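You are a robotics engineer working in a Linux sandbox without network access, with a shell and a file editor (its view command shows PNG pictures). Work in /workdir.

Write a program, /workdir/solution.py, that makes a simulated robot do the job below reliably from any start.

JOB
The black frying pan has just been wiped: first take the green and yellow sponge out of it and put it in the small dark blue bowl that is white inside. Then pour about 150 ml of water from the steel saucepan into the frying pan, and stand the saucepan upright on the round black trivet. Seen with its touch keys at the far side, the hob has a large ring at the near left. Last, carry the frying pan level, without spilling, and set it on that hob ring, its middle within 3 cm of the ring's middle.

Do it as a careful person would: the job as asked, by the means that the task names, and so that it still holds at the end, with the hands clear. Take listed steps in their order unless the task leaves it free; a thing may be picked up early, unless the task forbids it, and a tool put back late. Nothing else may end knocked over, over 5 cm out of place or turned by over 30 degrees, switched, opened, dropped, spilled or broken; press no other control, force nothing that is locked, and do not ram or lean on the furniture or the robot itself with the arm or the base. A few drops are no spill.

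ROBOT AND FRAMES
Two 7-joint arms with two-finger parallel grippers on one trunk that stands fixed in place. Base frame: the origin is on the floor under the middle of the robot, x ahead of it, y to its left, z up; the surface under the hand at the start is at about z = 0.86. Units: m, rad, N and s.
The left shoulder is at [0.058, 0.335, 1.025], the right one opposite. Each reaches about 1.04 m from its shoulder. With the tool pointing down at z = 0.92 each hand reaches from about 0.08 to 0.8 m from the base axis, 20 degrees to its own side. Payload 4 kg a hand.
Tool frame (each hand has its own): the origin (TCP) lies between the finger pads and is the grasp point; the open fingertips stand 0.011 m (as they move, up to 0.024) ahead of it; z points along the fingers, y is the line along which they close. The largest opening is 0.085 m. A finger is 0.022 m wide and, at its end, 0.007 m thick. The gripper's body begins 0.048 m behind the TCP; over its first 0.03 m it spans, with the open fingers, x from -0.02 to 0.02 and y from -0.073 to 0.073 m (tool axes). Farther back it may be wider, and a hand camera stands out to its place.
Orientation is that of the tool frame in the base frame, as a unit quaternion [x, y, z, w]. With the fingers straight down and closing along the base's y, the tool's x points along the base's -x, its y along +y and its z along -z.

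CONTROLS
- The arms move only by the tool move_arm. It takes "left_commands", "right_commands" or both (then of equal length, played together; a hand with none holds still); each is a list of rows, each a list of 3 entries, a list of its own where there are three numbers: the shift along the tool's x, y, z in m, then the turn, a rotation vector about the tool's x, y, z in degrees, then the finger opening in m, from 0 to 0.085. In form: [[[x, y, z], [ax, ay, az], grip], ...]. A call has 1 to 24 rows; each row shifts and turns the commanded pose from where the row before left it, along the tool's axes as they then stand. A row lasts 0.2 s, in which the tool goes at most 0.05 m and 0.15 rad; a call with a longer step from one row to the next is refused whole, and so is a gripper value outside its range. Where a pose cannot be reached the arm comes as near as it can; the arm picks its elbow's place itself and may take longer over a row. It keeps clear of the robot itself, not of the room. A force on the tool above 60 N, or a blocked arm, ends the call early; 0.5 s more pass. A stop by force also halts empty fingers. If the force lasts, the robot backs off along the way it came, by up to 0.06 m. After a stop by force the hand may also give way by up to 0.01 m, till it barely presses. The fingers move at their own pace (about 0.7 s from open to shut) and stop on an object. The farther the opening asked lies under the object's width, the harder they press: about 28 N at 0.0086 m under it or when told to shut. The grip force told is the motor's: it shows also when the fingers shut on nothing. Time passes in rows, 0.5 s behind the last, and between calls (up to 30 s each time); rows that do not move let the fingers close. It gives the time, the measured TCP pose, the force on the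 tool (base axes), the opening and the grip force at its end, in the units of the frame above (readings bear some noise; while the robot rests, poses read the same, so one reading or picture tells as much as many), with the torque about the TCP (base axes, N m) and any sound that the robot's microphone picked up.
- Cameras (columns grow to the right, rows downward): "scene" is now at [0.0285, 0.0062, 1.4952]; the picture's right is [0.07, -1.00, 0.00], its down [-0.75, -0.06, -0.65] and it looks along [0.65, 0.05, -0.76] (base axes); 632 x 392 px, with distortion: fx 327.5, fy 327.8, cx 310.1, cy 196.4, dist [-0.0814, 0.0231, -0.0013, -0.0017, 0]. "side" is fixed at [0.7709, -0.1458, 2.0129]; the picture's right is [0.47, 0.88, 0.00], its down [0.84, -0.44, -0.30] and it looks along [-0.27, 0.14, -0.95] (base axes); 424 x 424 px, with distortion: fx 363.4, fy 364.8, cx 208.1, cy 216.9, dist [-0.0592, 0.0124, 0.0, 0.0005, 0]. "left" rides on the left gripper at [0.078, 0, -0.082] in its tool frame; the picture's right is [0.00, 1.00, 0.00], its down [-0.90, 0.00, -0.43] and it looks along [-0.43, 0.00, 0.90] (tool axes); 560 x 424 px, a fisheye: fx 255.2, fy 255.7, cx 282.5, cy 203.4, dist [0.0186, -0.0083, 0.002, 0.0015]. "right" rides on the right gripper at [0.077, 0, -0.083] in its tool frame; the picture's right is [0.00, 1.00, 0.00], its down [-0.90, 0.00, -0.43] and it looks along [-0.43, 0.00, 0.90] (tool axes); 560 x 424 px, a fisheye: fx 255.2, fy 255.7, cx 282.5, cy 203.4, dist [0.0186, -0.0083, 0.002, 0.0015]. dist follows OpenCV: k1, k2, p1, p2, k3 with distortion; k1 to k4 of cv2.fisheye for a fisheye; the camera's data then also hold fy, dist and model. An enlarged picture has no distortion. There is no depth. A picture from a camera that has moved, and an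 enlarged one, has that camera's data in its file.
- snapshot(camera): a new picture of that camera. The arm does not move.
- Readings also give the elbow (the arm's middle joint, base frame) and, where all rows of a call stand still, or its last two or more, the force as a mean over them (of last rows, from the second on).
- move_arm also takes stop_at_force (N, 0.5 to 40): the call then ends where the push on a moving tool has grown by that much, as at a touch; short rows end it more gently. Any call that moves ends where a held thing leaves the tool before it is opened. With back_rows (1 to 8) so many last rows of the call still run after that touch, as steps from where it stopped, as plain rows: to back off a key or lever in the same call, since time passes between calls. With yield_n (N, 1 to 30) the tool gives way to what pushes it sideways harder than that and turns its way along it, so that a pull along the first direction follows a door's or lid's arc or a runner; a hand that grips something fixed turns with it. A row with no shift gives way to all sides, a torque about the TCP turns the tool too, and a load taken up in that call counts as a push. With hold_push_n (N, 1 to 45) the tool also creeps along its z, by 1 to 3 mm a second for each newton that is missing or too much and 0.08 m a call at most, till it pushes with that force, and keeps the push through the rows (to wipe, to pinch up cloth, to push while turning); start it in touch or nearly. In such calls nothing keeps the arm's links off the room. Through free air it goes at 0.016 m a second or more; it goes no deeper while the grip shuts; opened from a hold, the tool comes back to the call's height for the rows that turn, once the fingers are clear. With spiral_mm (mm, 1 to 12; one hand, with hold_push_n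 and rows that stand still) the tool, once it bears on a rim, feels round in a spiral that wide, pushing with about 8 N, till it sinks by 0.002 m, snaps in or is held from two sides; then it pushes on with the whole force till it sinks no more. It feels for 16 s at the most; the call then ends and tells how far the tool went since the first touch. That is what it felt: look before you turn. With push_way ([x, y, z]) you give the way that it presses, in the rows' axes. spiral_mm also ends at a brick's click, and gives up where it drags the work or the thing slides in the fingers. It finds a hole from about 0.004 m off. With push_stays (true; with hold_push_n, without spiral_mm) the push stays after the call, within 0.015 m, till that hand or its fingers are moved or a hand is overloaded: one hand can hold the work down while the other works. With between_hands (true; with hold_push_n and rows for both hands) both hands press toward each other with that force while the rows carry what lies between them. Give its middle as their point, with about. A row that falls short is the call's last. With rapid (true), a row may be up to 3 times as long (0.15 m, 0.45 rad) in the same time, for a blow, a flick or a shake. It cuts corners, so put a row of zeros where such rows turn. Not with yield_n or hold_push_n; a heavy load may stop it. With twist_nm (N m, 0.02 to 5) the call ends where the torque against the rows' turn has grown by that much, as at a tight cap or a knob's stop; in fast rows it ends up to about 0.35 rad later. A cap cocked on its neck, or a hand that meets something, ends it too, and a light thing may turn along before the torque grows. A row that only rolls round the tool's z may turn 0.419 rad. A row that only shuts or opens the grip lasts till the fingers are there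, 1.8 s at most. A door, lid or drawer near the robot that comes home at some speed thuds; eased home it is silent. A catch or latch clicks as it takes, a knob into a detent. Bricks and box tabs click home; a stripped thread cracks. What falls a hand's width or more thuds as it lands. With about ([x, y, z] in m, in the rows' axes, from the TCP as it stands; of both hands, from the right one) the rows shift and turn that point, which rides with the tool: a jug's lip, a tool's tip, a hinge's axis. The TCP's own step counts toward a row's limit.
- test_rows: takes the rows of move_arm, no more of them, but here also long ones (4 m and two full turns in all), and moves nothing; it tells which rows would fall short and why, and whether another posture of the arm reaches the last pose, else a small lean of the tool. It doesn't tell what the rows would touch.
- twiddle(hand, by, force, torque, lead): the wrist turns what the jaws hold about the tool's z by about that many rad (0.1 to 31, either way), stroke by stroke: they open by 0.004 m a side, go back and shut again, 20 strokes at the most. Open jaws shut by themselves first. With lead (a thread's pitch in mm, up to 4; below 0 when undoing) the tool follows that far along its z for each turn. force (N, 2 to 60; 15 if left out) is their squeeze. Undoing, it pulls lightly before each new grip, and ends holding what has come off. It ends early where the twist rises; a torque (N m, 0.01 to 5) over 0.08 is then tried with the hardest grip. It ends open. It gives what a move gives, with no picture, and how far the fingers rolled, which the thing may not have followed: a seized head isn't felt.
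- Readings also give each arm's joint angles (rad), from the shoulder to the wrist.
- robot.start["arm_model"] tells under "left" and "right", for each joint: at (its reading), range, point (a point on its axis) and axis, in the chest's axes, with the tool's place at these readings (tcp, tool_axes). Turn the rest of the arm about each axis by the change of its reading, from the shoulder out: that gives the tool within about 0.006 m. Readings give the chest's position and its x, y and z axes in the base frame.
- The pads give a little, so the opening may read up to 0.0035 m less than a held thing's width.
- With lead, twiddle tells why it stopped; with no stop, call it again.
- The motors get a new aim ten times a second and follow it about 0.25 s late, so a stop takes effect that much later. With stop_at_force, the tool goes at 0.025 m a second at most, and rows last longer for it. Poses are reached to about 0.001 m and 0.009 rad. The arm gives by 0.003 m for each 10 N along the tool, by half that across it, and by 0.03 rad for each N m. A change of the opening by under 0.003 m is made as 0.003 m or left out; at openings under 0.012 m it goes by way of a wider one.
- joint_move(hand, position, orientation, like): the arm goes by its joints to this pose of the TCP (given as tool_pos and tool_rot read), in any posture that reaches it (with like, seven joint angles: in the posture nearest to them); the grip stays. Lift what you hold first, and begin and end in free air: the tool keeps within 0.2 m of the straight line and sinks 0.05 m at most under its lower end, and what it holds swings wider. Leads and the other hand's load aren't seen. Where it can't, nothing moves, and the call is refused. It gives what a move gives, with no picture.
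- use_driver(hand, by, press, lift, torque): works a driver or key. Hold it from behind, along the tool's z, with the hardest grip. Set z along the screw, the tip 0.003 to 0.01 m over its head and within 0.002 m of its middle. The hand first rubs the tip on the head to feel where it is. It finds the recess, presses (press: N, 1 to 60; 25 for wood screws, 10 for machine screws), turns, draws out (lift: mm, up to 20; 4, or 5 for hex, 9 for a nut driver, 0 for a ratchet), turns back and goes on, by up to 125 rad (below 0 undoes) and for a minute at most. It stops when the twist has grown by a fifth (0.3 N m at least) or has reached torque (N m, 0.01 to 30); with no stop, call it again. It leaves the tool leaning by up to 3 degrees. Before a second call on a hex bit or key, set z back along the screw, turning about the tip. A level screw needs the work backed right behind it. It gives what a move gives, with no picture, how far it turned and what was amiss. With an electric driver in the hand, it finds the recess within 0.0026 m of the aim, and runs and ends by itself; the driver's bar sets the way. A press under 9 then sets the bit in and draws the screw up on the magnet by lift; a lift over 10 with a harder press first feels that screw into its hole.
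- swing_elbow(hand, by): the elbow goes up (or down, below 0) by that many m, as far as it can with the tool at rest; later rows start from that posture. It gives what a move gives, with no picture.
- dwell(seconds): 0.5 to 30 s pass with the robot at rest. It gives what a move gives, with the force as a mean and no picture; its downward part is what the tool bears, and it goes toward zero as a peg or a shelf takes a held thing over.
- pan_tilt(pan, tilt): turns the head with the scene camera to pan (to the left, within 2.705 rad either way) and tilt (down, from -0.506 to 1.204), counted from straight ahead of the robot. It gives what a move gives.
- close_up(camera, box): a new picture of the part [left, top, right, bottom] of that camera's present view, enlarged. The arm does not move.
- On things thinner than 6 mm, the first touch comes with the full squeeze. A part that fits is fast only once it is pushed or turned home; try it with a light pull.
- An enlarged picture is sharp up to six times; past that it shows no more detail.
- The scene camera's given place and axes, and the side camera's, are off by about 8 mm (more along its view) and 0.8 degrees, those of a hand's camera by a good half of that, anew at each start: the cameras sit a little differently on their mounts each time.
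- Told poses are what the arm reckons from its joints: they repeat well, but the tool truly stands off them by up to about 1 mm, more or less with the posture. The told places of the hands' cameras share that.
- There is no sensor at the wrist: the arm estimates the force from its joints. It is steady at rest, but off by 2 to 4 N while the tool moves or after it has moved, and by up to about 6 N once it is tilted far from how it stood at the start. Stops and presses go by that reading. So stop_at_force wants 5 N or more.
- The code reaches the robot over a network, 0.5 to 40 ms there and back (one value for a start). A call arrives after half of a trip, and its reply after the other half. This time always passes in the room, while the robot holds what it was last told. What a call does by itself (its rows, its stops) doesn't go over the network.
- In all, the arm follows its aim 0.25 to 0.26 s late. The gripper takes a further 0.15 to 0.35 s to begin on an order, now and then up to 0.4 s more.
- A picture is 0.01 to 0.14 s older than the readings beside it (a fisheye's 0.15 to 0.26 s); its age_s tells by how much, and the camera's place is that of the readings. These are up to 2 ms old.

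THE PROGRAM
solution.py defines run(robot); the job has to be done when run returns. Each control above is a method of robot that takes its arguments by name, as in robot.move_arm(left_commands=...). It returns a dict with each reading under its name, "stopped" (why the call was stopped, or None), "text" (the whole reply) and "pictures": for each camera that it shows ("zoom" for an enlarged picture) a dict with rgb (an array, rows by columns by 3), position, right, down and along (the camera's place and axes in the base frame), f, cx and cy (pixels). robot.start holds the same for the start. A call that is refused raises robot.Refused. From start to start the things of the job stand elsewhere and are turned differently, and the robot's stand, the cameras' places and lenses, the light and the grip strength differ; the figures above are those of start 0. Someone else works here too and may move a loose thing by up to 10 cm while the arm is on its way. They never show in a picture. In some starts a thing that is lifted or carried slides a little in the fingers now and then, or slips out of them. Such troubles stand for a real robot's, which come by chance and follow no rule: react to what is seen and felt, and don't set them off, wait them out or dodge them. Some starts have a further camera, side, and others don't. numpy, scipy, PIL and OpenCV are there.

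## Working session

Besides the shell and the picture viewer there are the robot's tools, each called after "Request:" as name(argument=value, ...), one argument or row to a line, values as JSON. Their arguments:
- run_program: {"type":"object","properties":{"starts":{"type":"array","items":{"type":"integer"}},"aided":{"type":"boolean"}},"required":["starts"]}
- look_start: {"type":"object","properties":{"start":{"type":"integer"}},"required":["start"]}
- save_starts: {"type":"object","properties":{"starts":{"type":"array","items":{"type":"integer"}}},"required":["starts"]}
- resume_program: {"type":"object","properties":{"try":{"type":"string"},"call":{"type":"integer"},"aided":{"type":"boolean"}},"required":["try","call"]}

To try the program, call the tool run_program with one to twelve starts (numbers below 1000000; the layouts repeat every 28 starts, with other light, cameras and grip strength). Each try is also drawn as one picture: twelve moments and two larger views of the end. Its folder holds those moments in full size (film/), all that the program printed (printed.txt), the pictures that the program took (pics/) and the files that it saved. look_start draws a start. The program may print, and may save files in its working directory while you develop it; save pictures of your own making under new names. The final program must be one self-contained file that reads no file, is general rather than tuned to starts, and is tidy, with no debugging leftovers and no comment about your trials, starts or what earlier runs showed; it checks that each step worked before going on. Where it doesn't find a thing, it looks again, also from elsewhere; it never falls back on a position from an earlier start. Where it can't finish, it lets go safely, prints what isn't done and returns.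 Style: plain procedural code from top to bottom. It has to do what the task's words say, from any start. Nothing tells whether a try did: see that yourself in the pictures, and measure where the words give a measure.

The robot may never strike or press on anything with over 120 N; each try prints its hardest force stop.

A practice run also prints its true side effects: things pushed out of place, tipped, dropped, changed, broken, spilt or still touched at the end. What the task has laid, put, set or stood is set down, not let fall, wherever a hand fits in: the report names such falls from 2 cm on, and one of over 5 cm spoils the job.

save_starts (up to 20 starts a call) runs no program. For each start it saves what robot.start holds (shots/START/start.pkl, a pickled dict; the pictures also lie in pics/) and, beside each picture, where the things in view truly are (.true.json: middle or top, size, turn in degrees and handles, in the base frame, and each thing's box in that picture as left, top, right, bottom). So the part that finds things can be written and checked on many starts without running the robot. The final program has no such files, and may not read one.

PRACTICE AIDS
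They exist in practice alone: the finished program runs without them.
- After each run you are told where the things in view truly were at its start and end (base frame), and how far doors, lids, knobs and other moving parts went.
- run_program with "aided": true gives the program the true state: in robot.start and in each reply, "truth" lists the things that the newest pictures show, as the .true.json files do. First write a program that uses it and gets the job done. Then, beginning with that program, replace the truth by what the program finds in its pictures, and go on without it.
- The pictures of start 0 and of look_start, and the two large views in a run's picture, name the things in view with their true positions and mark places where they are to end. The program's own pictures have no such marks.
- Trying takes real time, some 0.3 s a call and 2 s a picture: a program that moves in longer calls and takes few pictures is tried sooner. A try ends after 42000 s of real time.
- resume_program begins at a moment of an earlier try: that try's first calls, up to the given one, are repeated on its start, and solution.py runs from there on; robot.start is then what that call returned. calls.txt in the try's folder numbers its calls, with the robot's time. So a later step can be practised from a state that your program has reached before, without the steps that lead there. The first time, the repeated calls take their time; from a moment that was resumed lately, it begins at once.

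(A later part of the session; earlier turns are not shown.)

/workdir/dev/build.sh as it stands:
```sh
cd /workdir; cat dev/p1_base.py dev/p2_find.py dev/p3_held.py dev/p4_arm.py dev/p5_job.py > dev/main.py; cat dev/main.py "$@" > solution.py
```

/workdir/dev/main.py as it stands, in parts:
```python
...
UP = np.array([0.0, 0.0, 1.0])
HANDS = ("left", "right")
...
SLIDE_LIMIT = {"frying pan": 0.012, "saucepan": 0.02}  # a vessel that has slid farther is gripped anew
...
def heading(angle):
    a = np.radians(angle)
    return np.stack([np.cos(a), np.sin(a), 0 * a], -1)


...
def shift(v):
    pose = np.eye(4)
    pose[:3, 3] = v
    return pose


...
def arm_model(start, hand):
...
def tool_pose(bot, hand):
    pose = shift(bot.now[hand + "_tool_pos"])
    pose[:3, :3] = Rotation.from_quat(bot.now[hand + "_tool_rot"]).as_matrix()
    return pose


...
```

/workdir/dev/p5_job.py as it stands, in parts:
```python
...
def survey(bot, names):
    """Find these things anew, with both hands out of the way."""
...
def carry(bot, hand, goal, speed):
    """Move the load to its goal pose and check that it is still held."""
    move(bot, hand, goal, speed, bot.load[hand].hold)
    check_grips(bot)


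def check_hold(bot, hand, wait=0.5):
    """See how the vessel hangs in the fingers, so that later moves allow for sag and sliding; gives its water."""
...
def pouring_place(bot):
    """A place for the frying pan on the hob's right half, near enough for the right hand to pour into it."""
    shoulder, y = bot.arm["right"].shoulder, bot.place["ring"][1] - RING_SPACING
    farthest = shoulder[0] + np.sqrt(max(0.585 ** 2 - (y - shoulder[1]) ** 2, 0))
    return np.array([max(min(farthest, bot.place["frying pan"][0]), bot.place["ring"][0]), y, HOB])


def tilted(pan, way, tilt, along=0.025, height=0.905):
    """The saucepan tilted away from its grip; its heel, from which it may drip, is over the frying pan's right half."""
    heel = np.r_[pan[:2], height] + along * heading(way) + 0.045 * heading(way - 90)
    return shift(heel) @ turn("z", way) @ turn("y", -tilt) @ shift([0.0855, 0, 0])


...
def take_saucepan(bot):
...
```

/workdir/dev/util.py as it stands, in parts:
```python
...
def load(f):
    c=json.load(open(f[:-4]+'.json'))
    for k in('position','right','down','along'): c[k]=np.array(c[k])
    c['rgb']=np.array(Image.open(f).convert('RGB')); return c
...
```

Request:
run_program(
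  starts=[140,141,142,147,148,151],
  aided=true,
)

```text
start 140: the program ran to its end; ended at 218 s after 100 calls; force stops 0; side effects: spilled 184 ml or g; saucepan is still touched; something was spilt; picture: runs/031_start140/film.png
truly, at the start (base frame, m): sponge middle [0.596, 0.074, 0.886]; navy flowered bowl middle [0.939, 0.106, 0.89], turned 13.0 degrees; saucepan middle [0.59, -0.303, 0.909], turned -90.0 degrees; frying pan middle [0.621, 0.145, 0.903], turned 70.0 degrees; trivet top [0.331, -0.236, 0.878], turned -46.0 degrees; hob back right ring top [0.398, 0.37, 0.866], turned 90.0 degrees; trivet middle [0.331, -0.236, 0.869], turned -46.0 degrees; meat pie middle [0.448, -0.472, 0.881], turned 90.0 degrees
truly, at the end (base frame, m): sponge middle [0.951, 0.104, 0.915]; navy flowered bowl middle [0.939, 0.106, 0.89], turned 13.0 degrees; saucepan middle [0.557, 0.157, 1.052], turned 82.0 degrees; frying pan middle [0.431, 0.447, 0.903], turned 78.0 degrees; trivet top [0.331, -0.236, 0.878], turned -46.0 degrees; hob back right ring top [0.398, 0.37, 0.866], turned 90.0 degrees; hob minus key middle [0.764, 0.132, 0.866], slid to -0.0 (shut 0.0, open 0.002); hob power key middle [0.764, 0.092, 0.866], slid to -0.0 (shut 0.0, open 0.002); hob plus key middle [0.764, 0.172, 0.866], slid to -0.0 (shut 0.0, open 0.002); hob one zone key middle [0.764, 0.232, 0.866], slid to -0.0 (shut 0.0, open 0.002); hob two zone key middle [0.764, 0.272, 0.866], slid to -0.0 (shut 0.0, open 0.002); hob three zone key middle [0.764, 0.312, 0.866], slid to -0.0 (shut 0.0, open 0.002); hob four zone key middle [0.764, 0.352, 0.866], slid to -0.0 (shut 0.0, open 0.002)
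truly, parts that move: hob power key slides from 0 (shut) to 2 (open) mm: -0 at the start, -0 to -0 on the way, -0 at the end; hob minus key slides from 0 (shut) to 2 (open) mm: -0 at the start, -0 to -0 on the way, -0 at the end; hob plus key slides from 0 (shut) to 2 (open) mm: -0 at the start, -0 to -0 on the way, -0 at the end; hob one zone key slides from 0 (shut) to 2 (open) mm: -0 at the start, -0 to -0 on the way, -0 at the end; hob two zone key slides from 0 (shut) to 2 (open) mm: -0 at the start, -0 to -0 on the way, -0 at the end; hob three zone key slides from 0 (shut) to 2 (open) mm: -0 at the start, -0 to -0 on the way, -0 at the end; hob four zone key slides from 0 (shut) to 2 (open) mm: -0 at the start, -0 to -0 on the way, -0 at the end
Poured 152 ml, kept 300.
Traceback (most recent call last):
  File "solution.py", line 1103, in run
    _run(robot)
    ~~~~^^^^^^^
  File "solution.py", line 1038, in run
    if attempt(bot, *steps[0]):
       ~~~~~~~^^^^^^^^^^^^^^^^
  File "solution.py", line 1020, in attempt
    action(bot, *arguments)
    ~~~~~~^^^^^^^^^^^^^^^^^
  File "solution.py", line 1124, in pour_water
    raise KeyError("end of calibration")
KeyError: 'end of calibration'

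start 141: the program ran to its end; ended at 219 s after 103 calls; force stops 0; side effects: spilled 181 ml or g; saucepan is still touched; something was spilt; picture: runs/031_start141/film.png
truly, at the start (base frame, m): sponge middle [0.596, 0.074, 0.886]; navy flowered bowl middle [0.952, -0.038, 0.89], turned -144.0 degrees; saucepan middle [0.77, -0.329, 0.909], turned 18.0 degrees; frying pan middle [0.621, 0.145, 0.903], turned 70.0 degrees; trivet top [0.326, -0.199, 0.878], turned 13.0 degrees; hob back right ring top [0.398, 0.37, 0.866], turned 90.0 degrees; trivet middle [0.326, -0.199, 0.869], turned 13.0 degrees
truly, at the end (base frame, m): sponge middle [0.964, -0.042, 0.915]; navy flowered bowl middle [0.952, -0.038, 0.89], turned -144.0 degrees; saucepan middle [0.622, 0.097, 1.056], turned 7.0 degrees; frying pan middle [0.424, 0.441, 0.903], turned 69.0 degrees; trivet top [0.326, -0.199, 0.878], turned 13.0 degrees; hob back right ring top [0.398, 0.37, 0.866], turned 90.0 degrees; hob minus key middle [0.764, 0.132, 0.866], slid to -0.0 (shut 0.0, open 0.002); hob plus key middle [0.764, 0.172, 0.866], slid to -0.0 (shut 0.0, open 0.002); hob power key middle [0.764, 0.092, 0.866], slid to -0.0 (shut 0.0, open 0.002); hob one zone key middle [0.764, 0.232, 0.866], slid to -0.0 (shut 0.0, open 0.002); hob two zone key middle [0.764, 0.272, 0.866], slid to -0.0 (shut 0.0, open 0.002); hob three zone key middle [0.764, 0.312, 0.866], slid to -0.0 (shut 0.0, open 0.002); hob four zone key middle [0.764, 0.352, 0.866], slid to -0.0 (shut 0.0, open 0.002)
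truly, parts that move: hob power key slides from 0 (shut) to 2 (open) mm: -0 at the start, -0 to -0 on the way, -0 at the end; hob minus key slides from 0 (shut) to 2 (open) mm: -0 at the start, -0 to -0 on the way, -0 at the end; hob plus key slides from 0 (shut) to 2 (open) mm: -0 at the start, -0 to -0 on the way, -0 at the end; hob three zone key slides from 0 (shut) to 2 (open) mm: -0 at the start, -0 to -0 on the way, -0 at the end; hob four zone key slides from 0 (shut) to 2 (open) mm: -0 at the start, -0 to -0 on the way, -0 at the end; hob one zone key slides from 0 (shut) to 2 (open) mm: -0 at the start, -0 to -0 on the way, -0 at the end; hob two zone key slides from 0 (shut) to 2 (open) mm: -0 at the start, -0 to -0 on the way, -0 at the end
Poured 151 ml, kept 218.
Traceback (most recent call last):
  File "solution.py", line 1103, in run
    _run(robot)
    ~~~~^^^^^^^
  File "solution.py", line 1038, in run
    if attempt(bot, *steps[0]):
       ~~~~~~~^^^^^^^^^^^^^^^^
  File "solution.py", line 1020, in attempt
    action(bot, *arguments)
    ~~~~~~^^^^^^^^^^^^^^^^^
  File "solution.py", line 1124, in pour_water
    raise KeyError("end of calibration")
KeyError: 'end of calibration'

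start 142: the program ran to its end; ended at 256 s after 117 calls; force stops 0; side effects: spilled 168 ml or g; saucepan is still touched; something was spilt; picture: runs/031_start142/film.png
truly, at the start (base frame, m): sponge middle [0.596, 0.025, 0.886]; navy flowered bowl middle [0.891, -0.307, 0.89], turned 50.0 degrees; saucepan middle [0.59, -0.353, 0.909], turned -90.0 degrees; frying pan middle [0.621, 0.095, 0.903], turned 70.0 degrees; trivet top [0.358, -0.259, 0.878], turned -98.0 degrees; hob back right ring top [0.398, 0.32, 0.866], turned 90.0 degrees; trivet middle [0.358, -0.259, 0.869], turned -98.0 degrees; meat pie middle [0.448, -0.522, 0.881], turned 90.0 degrees; hob one zone key middle [0.764, 0.182, 0.866], slid to -0.0 (shut 0.0, open 0.002); hob plus key middle [0.764, 0.122, 0.866], slid to -0.0 (shut 0.0, open 0.002); hob two zone key middle [0.764, 0.222, 0.866], slid to -0.0 (shut 0.0, open 0.002); hob minus key middle [0.764, 0.082, 0.866], slid to -0.0 (shut 0.0, open 0.002)
truly, at the end (base frame, m): sponge middle [0.905, -0.307, 0.916]; navy flowered bowl middle [0.891, -0.307, 0.89], turned 50.0 degrees; saucepan middle [0.625, 0.089, 1.057], turned 75.0 degrees; frying pan middle [0.423, 0.387, 0.903], turned 72.0 degrees; trivet top [0.358, -0.259, 0.878], turned -98.0 degrees; hob back right ring top [0.398, 0.32, 0.866], turned 90.0 degrees; hob power key middle [0.764, 0.042, 0.866], slid to -0.0 (shut 0.0, open 0.002); hob minus key middle [0.764, 0.082, 0.866], slid to -0.0 (shut 0.0, open 0.002); hob plus key middle [0.764, 0.122, 0.866], slid to -0.0 (shut 0.0, open 0.002); hob one zone key middle [0.764, 0.182, 0.866], slid to -0.0 (shut 0.0, open 0.002); hob two zone key middle [0.764, 0.222, 0.866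], slid to -0.0 (shut 0.0, open 0.002); hob three zone key middle [0.764, 0.262, 0.866], slid to -0.0 (shut 0.0, open 0.002); hob four zone key middle [0.764, 0.302, 0.866], slid to -0.0 (shut 0.0, open 0.002)
truly, parts that move: hob one zone key slides from 0 (shut) to 2 (open) mm: -0 at the start, -0 to -0 on the way, -0 at the end; hob plus key slides from 0 (shut) to 2 (open) mm: -0 at the start, -0 to -0 on the way, -0 at the end; hob two zone key slides from 0 (shut) to 2 (open) mm: -0 at the start, -0 to -0 on the way, -0 at the end; hob minus key slides from 0 (shut) to 2 (open) mm: -0 at the start, -0 to -0 on the way, -0 at the end; hob power key slides from 0 (shut) to 2 (open) mm: -0 at the start, -0 to -0 on the way, -0 at the end; hob three zone key slides from 0 (shut) to 2 (open) mm: -0 at the start, -0 to -0 on the way, -0 at the end; hob four zone key slides from 0 (shut) to 2 (open) mm: -0 at the start, -0 to -0 on the way, -0 at the end
While pouring the water: the frying pan has slid too far in the fingers.
Poured 146 ml, kept 175.
Traceback (most recent call last):
  File "solution.py", line 1103, in run
    _run(robot)
    ~~~~^^^^^^^
  File "solution.py", line 1038, in run
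    if attempt(bot, *steps[0]):
       ~~~~~~~^^^^^^^^^^^^^^^^
  File "solution.py", line 1020, in attempt
    action(bot, *arguments)
    ~~~~~~^^^^^^^^^^^^^^^^^
  File "solution.py", line 1124, in pour_water
    raise KeyError("end of calibration")
KeyError: 'end of calibration'

start 147: the program ran to its end; ended at 219 s after 100 calls; force stops 0; side effects: spilled 186 ml or g; saucepan is still touched; something was spilt; picture: runs/031_start147/film.png
truly, at the start (base frame, m): sponge middle [0.646, 0.024, 0.886]; navy flowered bowl middle [0.963, -0.33, 0.89], turned 71.0 degrees; saucepan middle [0.64, -0.353, 0.909], turned -90.0 degrees; frying pan middle [0.671, 0.095, 0.903], turned 70.0 degrees; trivet top [0.423, -0.274, 0.878], turned 8.0 degrees; hob back right ring top [0.448, 0.32, 0.866], turned 90.0 degrees; trivet middle [0.423, -0.274, 0.869], turned 8.0 degrees
truly, at the end (base frame, m): sponge middle [0.976, -0.329, 0.915]; navy flowered bowl middle [0.963, -0.33, 0.89], turned 71.0 degrees; saucepan middle [0.619, 0.093, 1.054], turned 75.0 degrees; frying pan middle [0.481, 0.394, 0.903], turned 73.0 degrees; trivet top [0.423, -0.274, 0.878], turned 8.0 degrees; hob back right ring top [0.448, 0.32, 0.866], turned 90.0 degrees; hob power key middle [0.814, 0.042, 0.866], slid to -0.0 (shut 0.0, open 0.002); hob minus key middle [0.814, 0.082, 0.866], slid to -0.0 (shut 0.0, open 0.002); hob plus key middle [0.814, 0.122, 0.866], slid to -0.0 (shut 0.0, open 0.002); hob one zone key middle [0.814, 0.182, 0.866], slid to -0.0 (shut 0.0, open 0.002); hob two zone key middle [0.814, 0.222, 0.866], slid to -0.0 (shut 0.0, open 0.002); hob three zone key middle [0.814, 0.262, 0.866], slid to -0.0 (shut 0.0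, open 0.002); hob four zone key middle [0.814, 0.302, 0.866], slid to -0.0 (shut 0.0, open 0.002)
truly, parts that move: hob power key slides from 0 (shut) to 2 (open) mm: -0 at the start, -0 to -0 on the way, -0 at the end; hob minus key slides from 0 (shut) to 2 (open) mm: -0 at the start, -0 to -0 on the way, -0 at the end; hob plus key slides from 0 (shut) to 2 (open) mm: -0 at the start, -0 to -0 on the way, -0 at the end; hob one zone key slides from 0 (shut) to 2 (open) mm: -0 at the start, -0 to -0 on the way, -0 at the end; hob two zone key slides from 0 (shut) to 2 (open) mm: -0 at the start, -0 to -0 on the way, -0 at the end; hob three zone key slides from 0 (shut) to 2 (open) mm: -0 at the start, -0 to -0 on the way, -0 at the end; hob four zone key slides from 0 (shut) to 2 (open) mm: -0 at the start, -0 to -0 on the way, -0 at the end
Poured 157 ml, kept 299.
Traceback (most recent call last):
  File "solution.py", line 1103, in run
    _run(robot)
    ~~~~^^^^^^^
  File "solution.py", line 1038, in run
    if attempt(bot, *steps[0]):
       ~~~~~~~^^^^^^^^^^^^^^^^
  File "solution.py", line 1020, in attempt
    action(bot, *arguments)
    ~~~~~~^^^^^^^^^^^^^^^^^
  File "solution.py", line 1124, in pour_water
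    raise KeyError("end of calibration")
KeyError: 'end of calibration'

start 148: the program ran to its end; ended at 210 s after 97 calls; force stops 0; side effects: spilled 164 ml or g; saucepan is still touched; something was spilt; picture: runs/031_start148/film.png
truly, at the start (base frame, m): sponge middle [0.546, -0.025, 0.886]; navy flowered bowl middle [0.931, -0.039, 0.89], turned -8.0 degrees; saucepan middle [0.54, -0.403, 0.909], turned -90.0 degrees; frying pan middle [0.571, 0.045, 0.903], turned 70.0 degrees; trivet top [0.265, -0.284, 0.878], turned -174.0 degrees; hob back right ring top [0.348, 0.27, 0.866], turned 90.0 degrees; trivet middle [0.265, -0.284, 0.869], turned -174.0 degrees; meat pie middle [0.398, -0.572, 0.881], turned 90.0 degrees
truly, at the end (base frame, m): sponge middle [0.942, -0.036, 0.914]; navy flowered bowl middle [0.931, -0.039, 0.89], turned -8.0 degrees; saucepan middle [0.698, -0.055, 1.055], turned -11.0 degrees; frying pan middle [0.379, 0.338, 0.903], turned 72.0 degrees; trivet top [0.265, -0.284, 0.878], turned -174.0 degrees; hob back right ring top [0.348, 0.27, 0.866], turned 90.0 degrees; hob power key middle [0.714, -0.008, 0.866], slid to -0.0 (shut 0.0, open 0.002); hob minus key middle [0.714, 0.032, 0.866], slid to -0.0 (shut 0.0, open 0.002); hob plus key middle [0.714, 0.072, 0.866], slid to -0.0 (shut 0.0, open 0.002); hob one zone key middle [0.714, 0.132, 0.866], slid to -0.0 (shut 0.0, open 0.002); hob two zone key middle [0.714, 0.172, 0.866], slid to -0.0 (shut 0.0, open 0.002); hob three zone key middle [0.714, 0.212, 0.866], slid to -0.0 (shut 0.0, open 0.002); hob four zone key middle [0.714, 0.252, 0.866], slid to -0.0 (shut 0.0, open 0.002)
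truly, parts that move: hob minus key slides from 0 (shut) to 2 (open) mm: -0 at the start, -0 to -0 on the way, -0 at the end; hob plus key slides from 0 (shut) to 2 (open) mm: -0 at the start, -0 to -0 on the way, -0 at the end; hob one zone key slides from 0 (shut) to 2 (open) mm: -0 at the start, -0 to -0 on the way, -0 at the end; hob two zone key slides from 0 (shut) to 2 (open) mm: -0 at the start, -0 to -0 on the way, -0 at the end; hob three zone key slides from 0 (shut) to 2 (open) mm: -0 at the start, -0 to -0 on the way, -0 at the end; hob four zone key slides from 0 (shut) to 2 (open) mm: -0 at the start, -0 to -0 on the way, -0 at the end; hob power key slides from 0 (shut) to 2 (open) mm: -0 at the start, -0 to -0 on the way, -0 at the end
Poured 161 ml, kept 216.
Traceback (most recent call last):
  File "solution.py", line 1103, in run
    _run(robot)
    ~~~~^^^^^^^
  File "solution.py", line 1038, in run
    if attempt(bot, *steps[0]):
       ~~~~~~~^^^^^^^^^^^^^^^^
  File "solution.py", line 1020, in attempt
    action(bot, *arguments)
    ~~~~~~^^^^^^^^^^^^^^^^^
  File "solution.py", line 1124, in pour_water
    raise KeyError("end of calibration")
KeyError: 'end of calibration'

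start 151: the program ran to its end; ended at 221 s after 101 calls; force stops 0; side effects: spilled 195 ml or g; saucepan is still touched; something was spilt; picture: runs/031_start151/film.png
truly, at the start (base frame, m): sponge middle [0.596, 0.025, 0.886]; navy flowered bowl middle [0.923, -0.379, 0.89], turned -20.0 degrees; saucepan middle [0.59, -0.353, 0.909], turned -90.0 degrees; frying pan middle [0.621, 0.095, 0.903], turned 70.0 degrees; trivet top [0.363, -0.302, 0.878], turned 175.0 degrees; hob back right ring top [0.398, 0.32, 0.866], turned 90.0 degrees; trivet middle [0.363, -0.302, 0.869], turned 175.0 degrees; meat pie middle [0.448, -0.522, 0.881], turned 90.0 degrees
truly, at the end (base frame, m): sponge middle [0.936, -0.379, 0.915]; navy flowered bowl middle [0.923, -0.379, 0.89], turned -20.0 degrees; saucepan middle [0.611, 0.092, 1.055], turned 76.0 degrees; frying pan middle [0.422, 0.392, 0.903], turned 71.0 degrees; trivet top [0.363, -0.302, 0.878], turned 175.0 degrees; hob back right ring top [0.398, 0.32, 0.866], turned 90.0 degrees; hob power key middle [0.764, 0.042, 0.866], slid to -0.0 (shut 0.0, open 0.002); hob minus key middle [0.764, 0.082, 0.866], slid to -0.0 (shut 0.0, open 0.002); hob plus key middle [0.764, 0.122, 0.866], slid to -0.0 (shut 0.0, open 0.002); hob one zone key middle [0.764, 0.182, 0.866], slid to -0.0 (shut 0.0, open 0.002); hob two zone key middle [0.764, 0.222, 0.866], slid to -0.0 (shut 0.0, open 0.002); hob three zone key middle [0.764, 0.262, 0.866], slid to -0.0 (shut 0.0, open 0.002); hob four zone key middle [0.764, 0.302, 0.866], slid to -0.0 (shut 0.0, open 0.002)
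truly, parts that move: hob three zone key slides from 0 (shut) to 2 (open) mm: -0 at the start, -0 to -0 on the way, -0 at the end; hob four zone key slides from 0 (shut) to 2 (open) mm: -0 at the start, -0 to -0 on the way, -0 at the end; hob power key slides from 0 (shut) to 2 (open) mm: -0 at the start, -0 to -0 on the way, -0 at the end; hob minus key slides from 0 (shut) to 2 (open) mm: -0 at the start, -0 to -0 on the way, -0 at the end; hob plus key slides from 0 (shut) to 2 (open) mm: -0 at the start, -0 to -0 on the way, -0 at the end; hob one zone key slides from 0 (shut) to 2 (open) mm: -0 at the start, -0 to -0 on the way, -0 at the end; hob two zone key slides from 0 (shut) to 2 (open) mm: -0 at the start, -0 to -0 on the way, -0 at the end
Poured 163 ml, kept 254.
Traceback (most recent call last):
  File "solution.py", line 1103, in run
    _run(robot)
    ~~~~^^^^^^^
  File "solution.py", line 1038, in run
    if attempt(bot, *steps[0]):
       ~~~~~~~^^^^^^^^^^^^^^^^
  File "solution.py", line 1020, in attempt
    action(bot, *arguments)
    ~~~~~~^^^^^^^^^^^^^^^^^
  File "solution.py", line 1124, in pour_water
    raise KeyError("end of calibration")
KeyError: 'end of calibration'
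```

```bash
cd /workdir; for s in 140 141 142 147 148 151; do echo $s $(grep "held saucepan" runs/031_start$s/log.txt | sed -E 's/.*tilt ([0-9.]+) true ([0-9]+).* ml ([0-9]+).*/\1(\2):\3/' | tr '\n' ' '); done; cat > dev/e20.py <<'E'


# ======== calibration: empty the saucepan onto the counter, so that the report gives the true starting volume
def _run(robot):
    bot = SimpleNamespace(robot=robot, now=robot.start, place={}, facing={}, evidence={}, load={}, keep_ml=None,
                          grip=dict.fromkeys(HANDS, 0.085), arm={hand: arm_model(robot.start, hand) for hand in HANDS})
    bot.aim = {hand: tool_pose(bot, hand) for hand in HANDS}
    SLIDE_LIMIT["saucepan"] = 0.04
    survey(bot, ["frying pan", "saucepan", "bowl", "trivet", "ring"])
    bot.place["frying pan"] = pouring_place(bot)
    take_saucepan(bot)
    s = bot.arm["right"].shoulder
    near, far = s + 0.56 * heading(0), s + 0.74 * heading(0)
    carry(bot, "right", shift(0.05 * UP) @ bot.load["right"].plan.lifted, 0.05)
    carry(bot, "right", tilted(near, 0, 0, -0.06, 0.96), 0.1)
    for tilt in (14, 21, 28):
        carry(bot, "right", tilted(near, 0, tilt, 0, 0.96), 0.05)
        check_hold(bot, "right", 2)
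    carry(bot, "right", tilted(far, 0, 108, 0, 0.975), 0.1)
    robot.dwell(seconds=2)
E
sh dev/build.sh dev/hook.py dev/e20.py
```

```text
140 0.3(0):723 1.1(1):459 1.9(0):423 0.7(2):455 0.4(2):476 0.4(1):481 28.4(29):450 35.5(36):458 27.6(28):298
141 0.1(0):608 0.5(0):409 0.7(1):412 0.9(1):365 0.6(1):372 0.4(2):367 0.2(2):387 29.3(30):368 38.9(40):370 28.8(29):217
142 0.2(0):319 0.6(0):325 0.1(1):315 0.5(1):342 0.3(1):342 0.4(1):352 28.0(28):325 41.8(42):334 28.6(29):179
147 0.4(0):458 1.5(0):447 1.3(1):419 0.5(1):463 0.1(1):466 0.1(1):465 28.7(29):449 35.5(36):456 28.1(29):292
148 0.4(0):384 1.4(1):353 1.3(2):380 0.8(2):356 0.2(2):380 28.0(29):366 39.6(41):348 28.6(30):205
151 0.4(0):420 0.3(2):390 0.5(2):441 0.7(2):435 0.5(2):439 0.4(2):442 26.9(28):404 36.6(38):405 28.2(29):241
```

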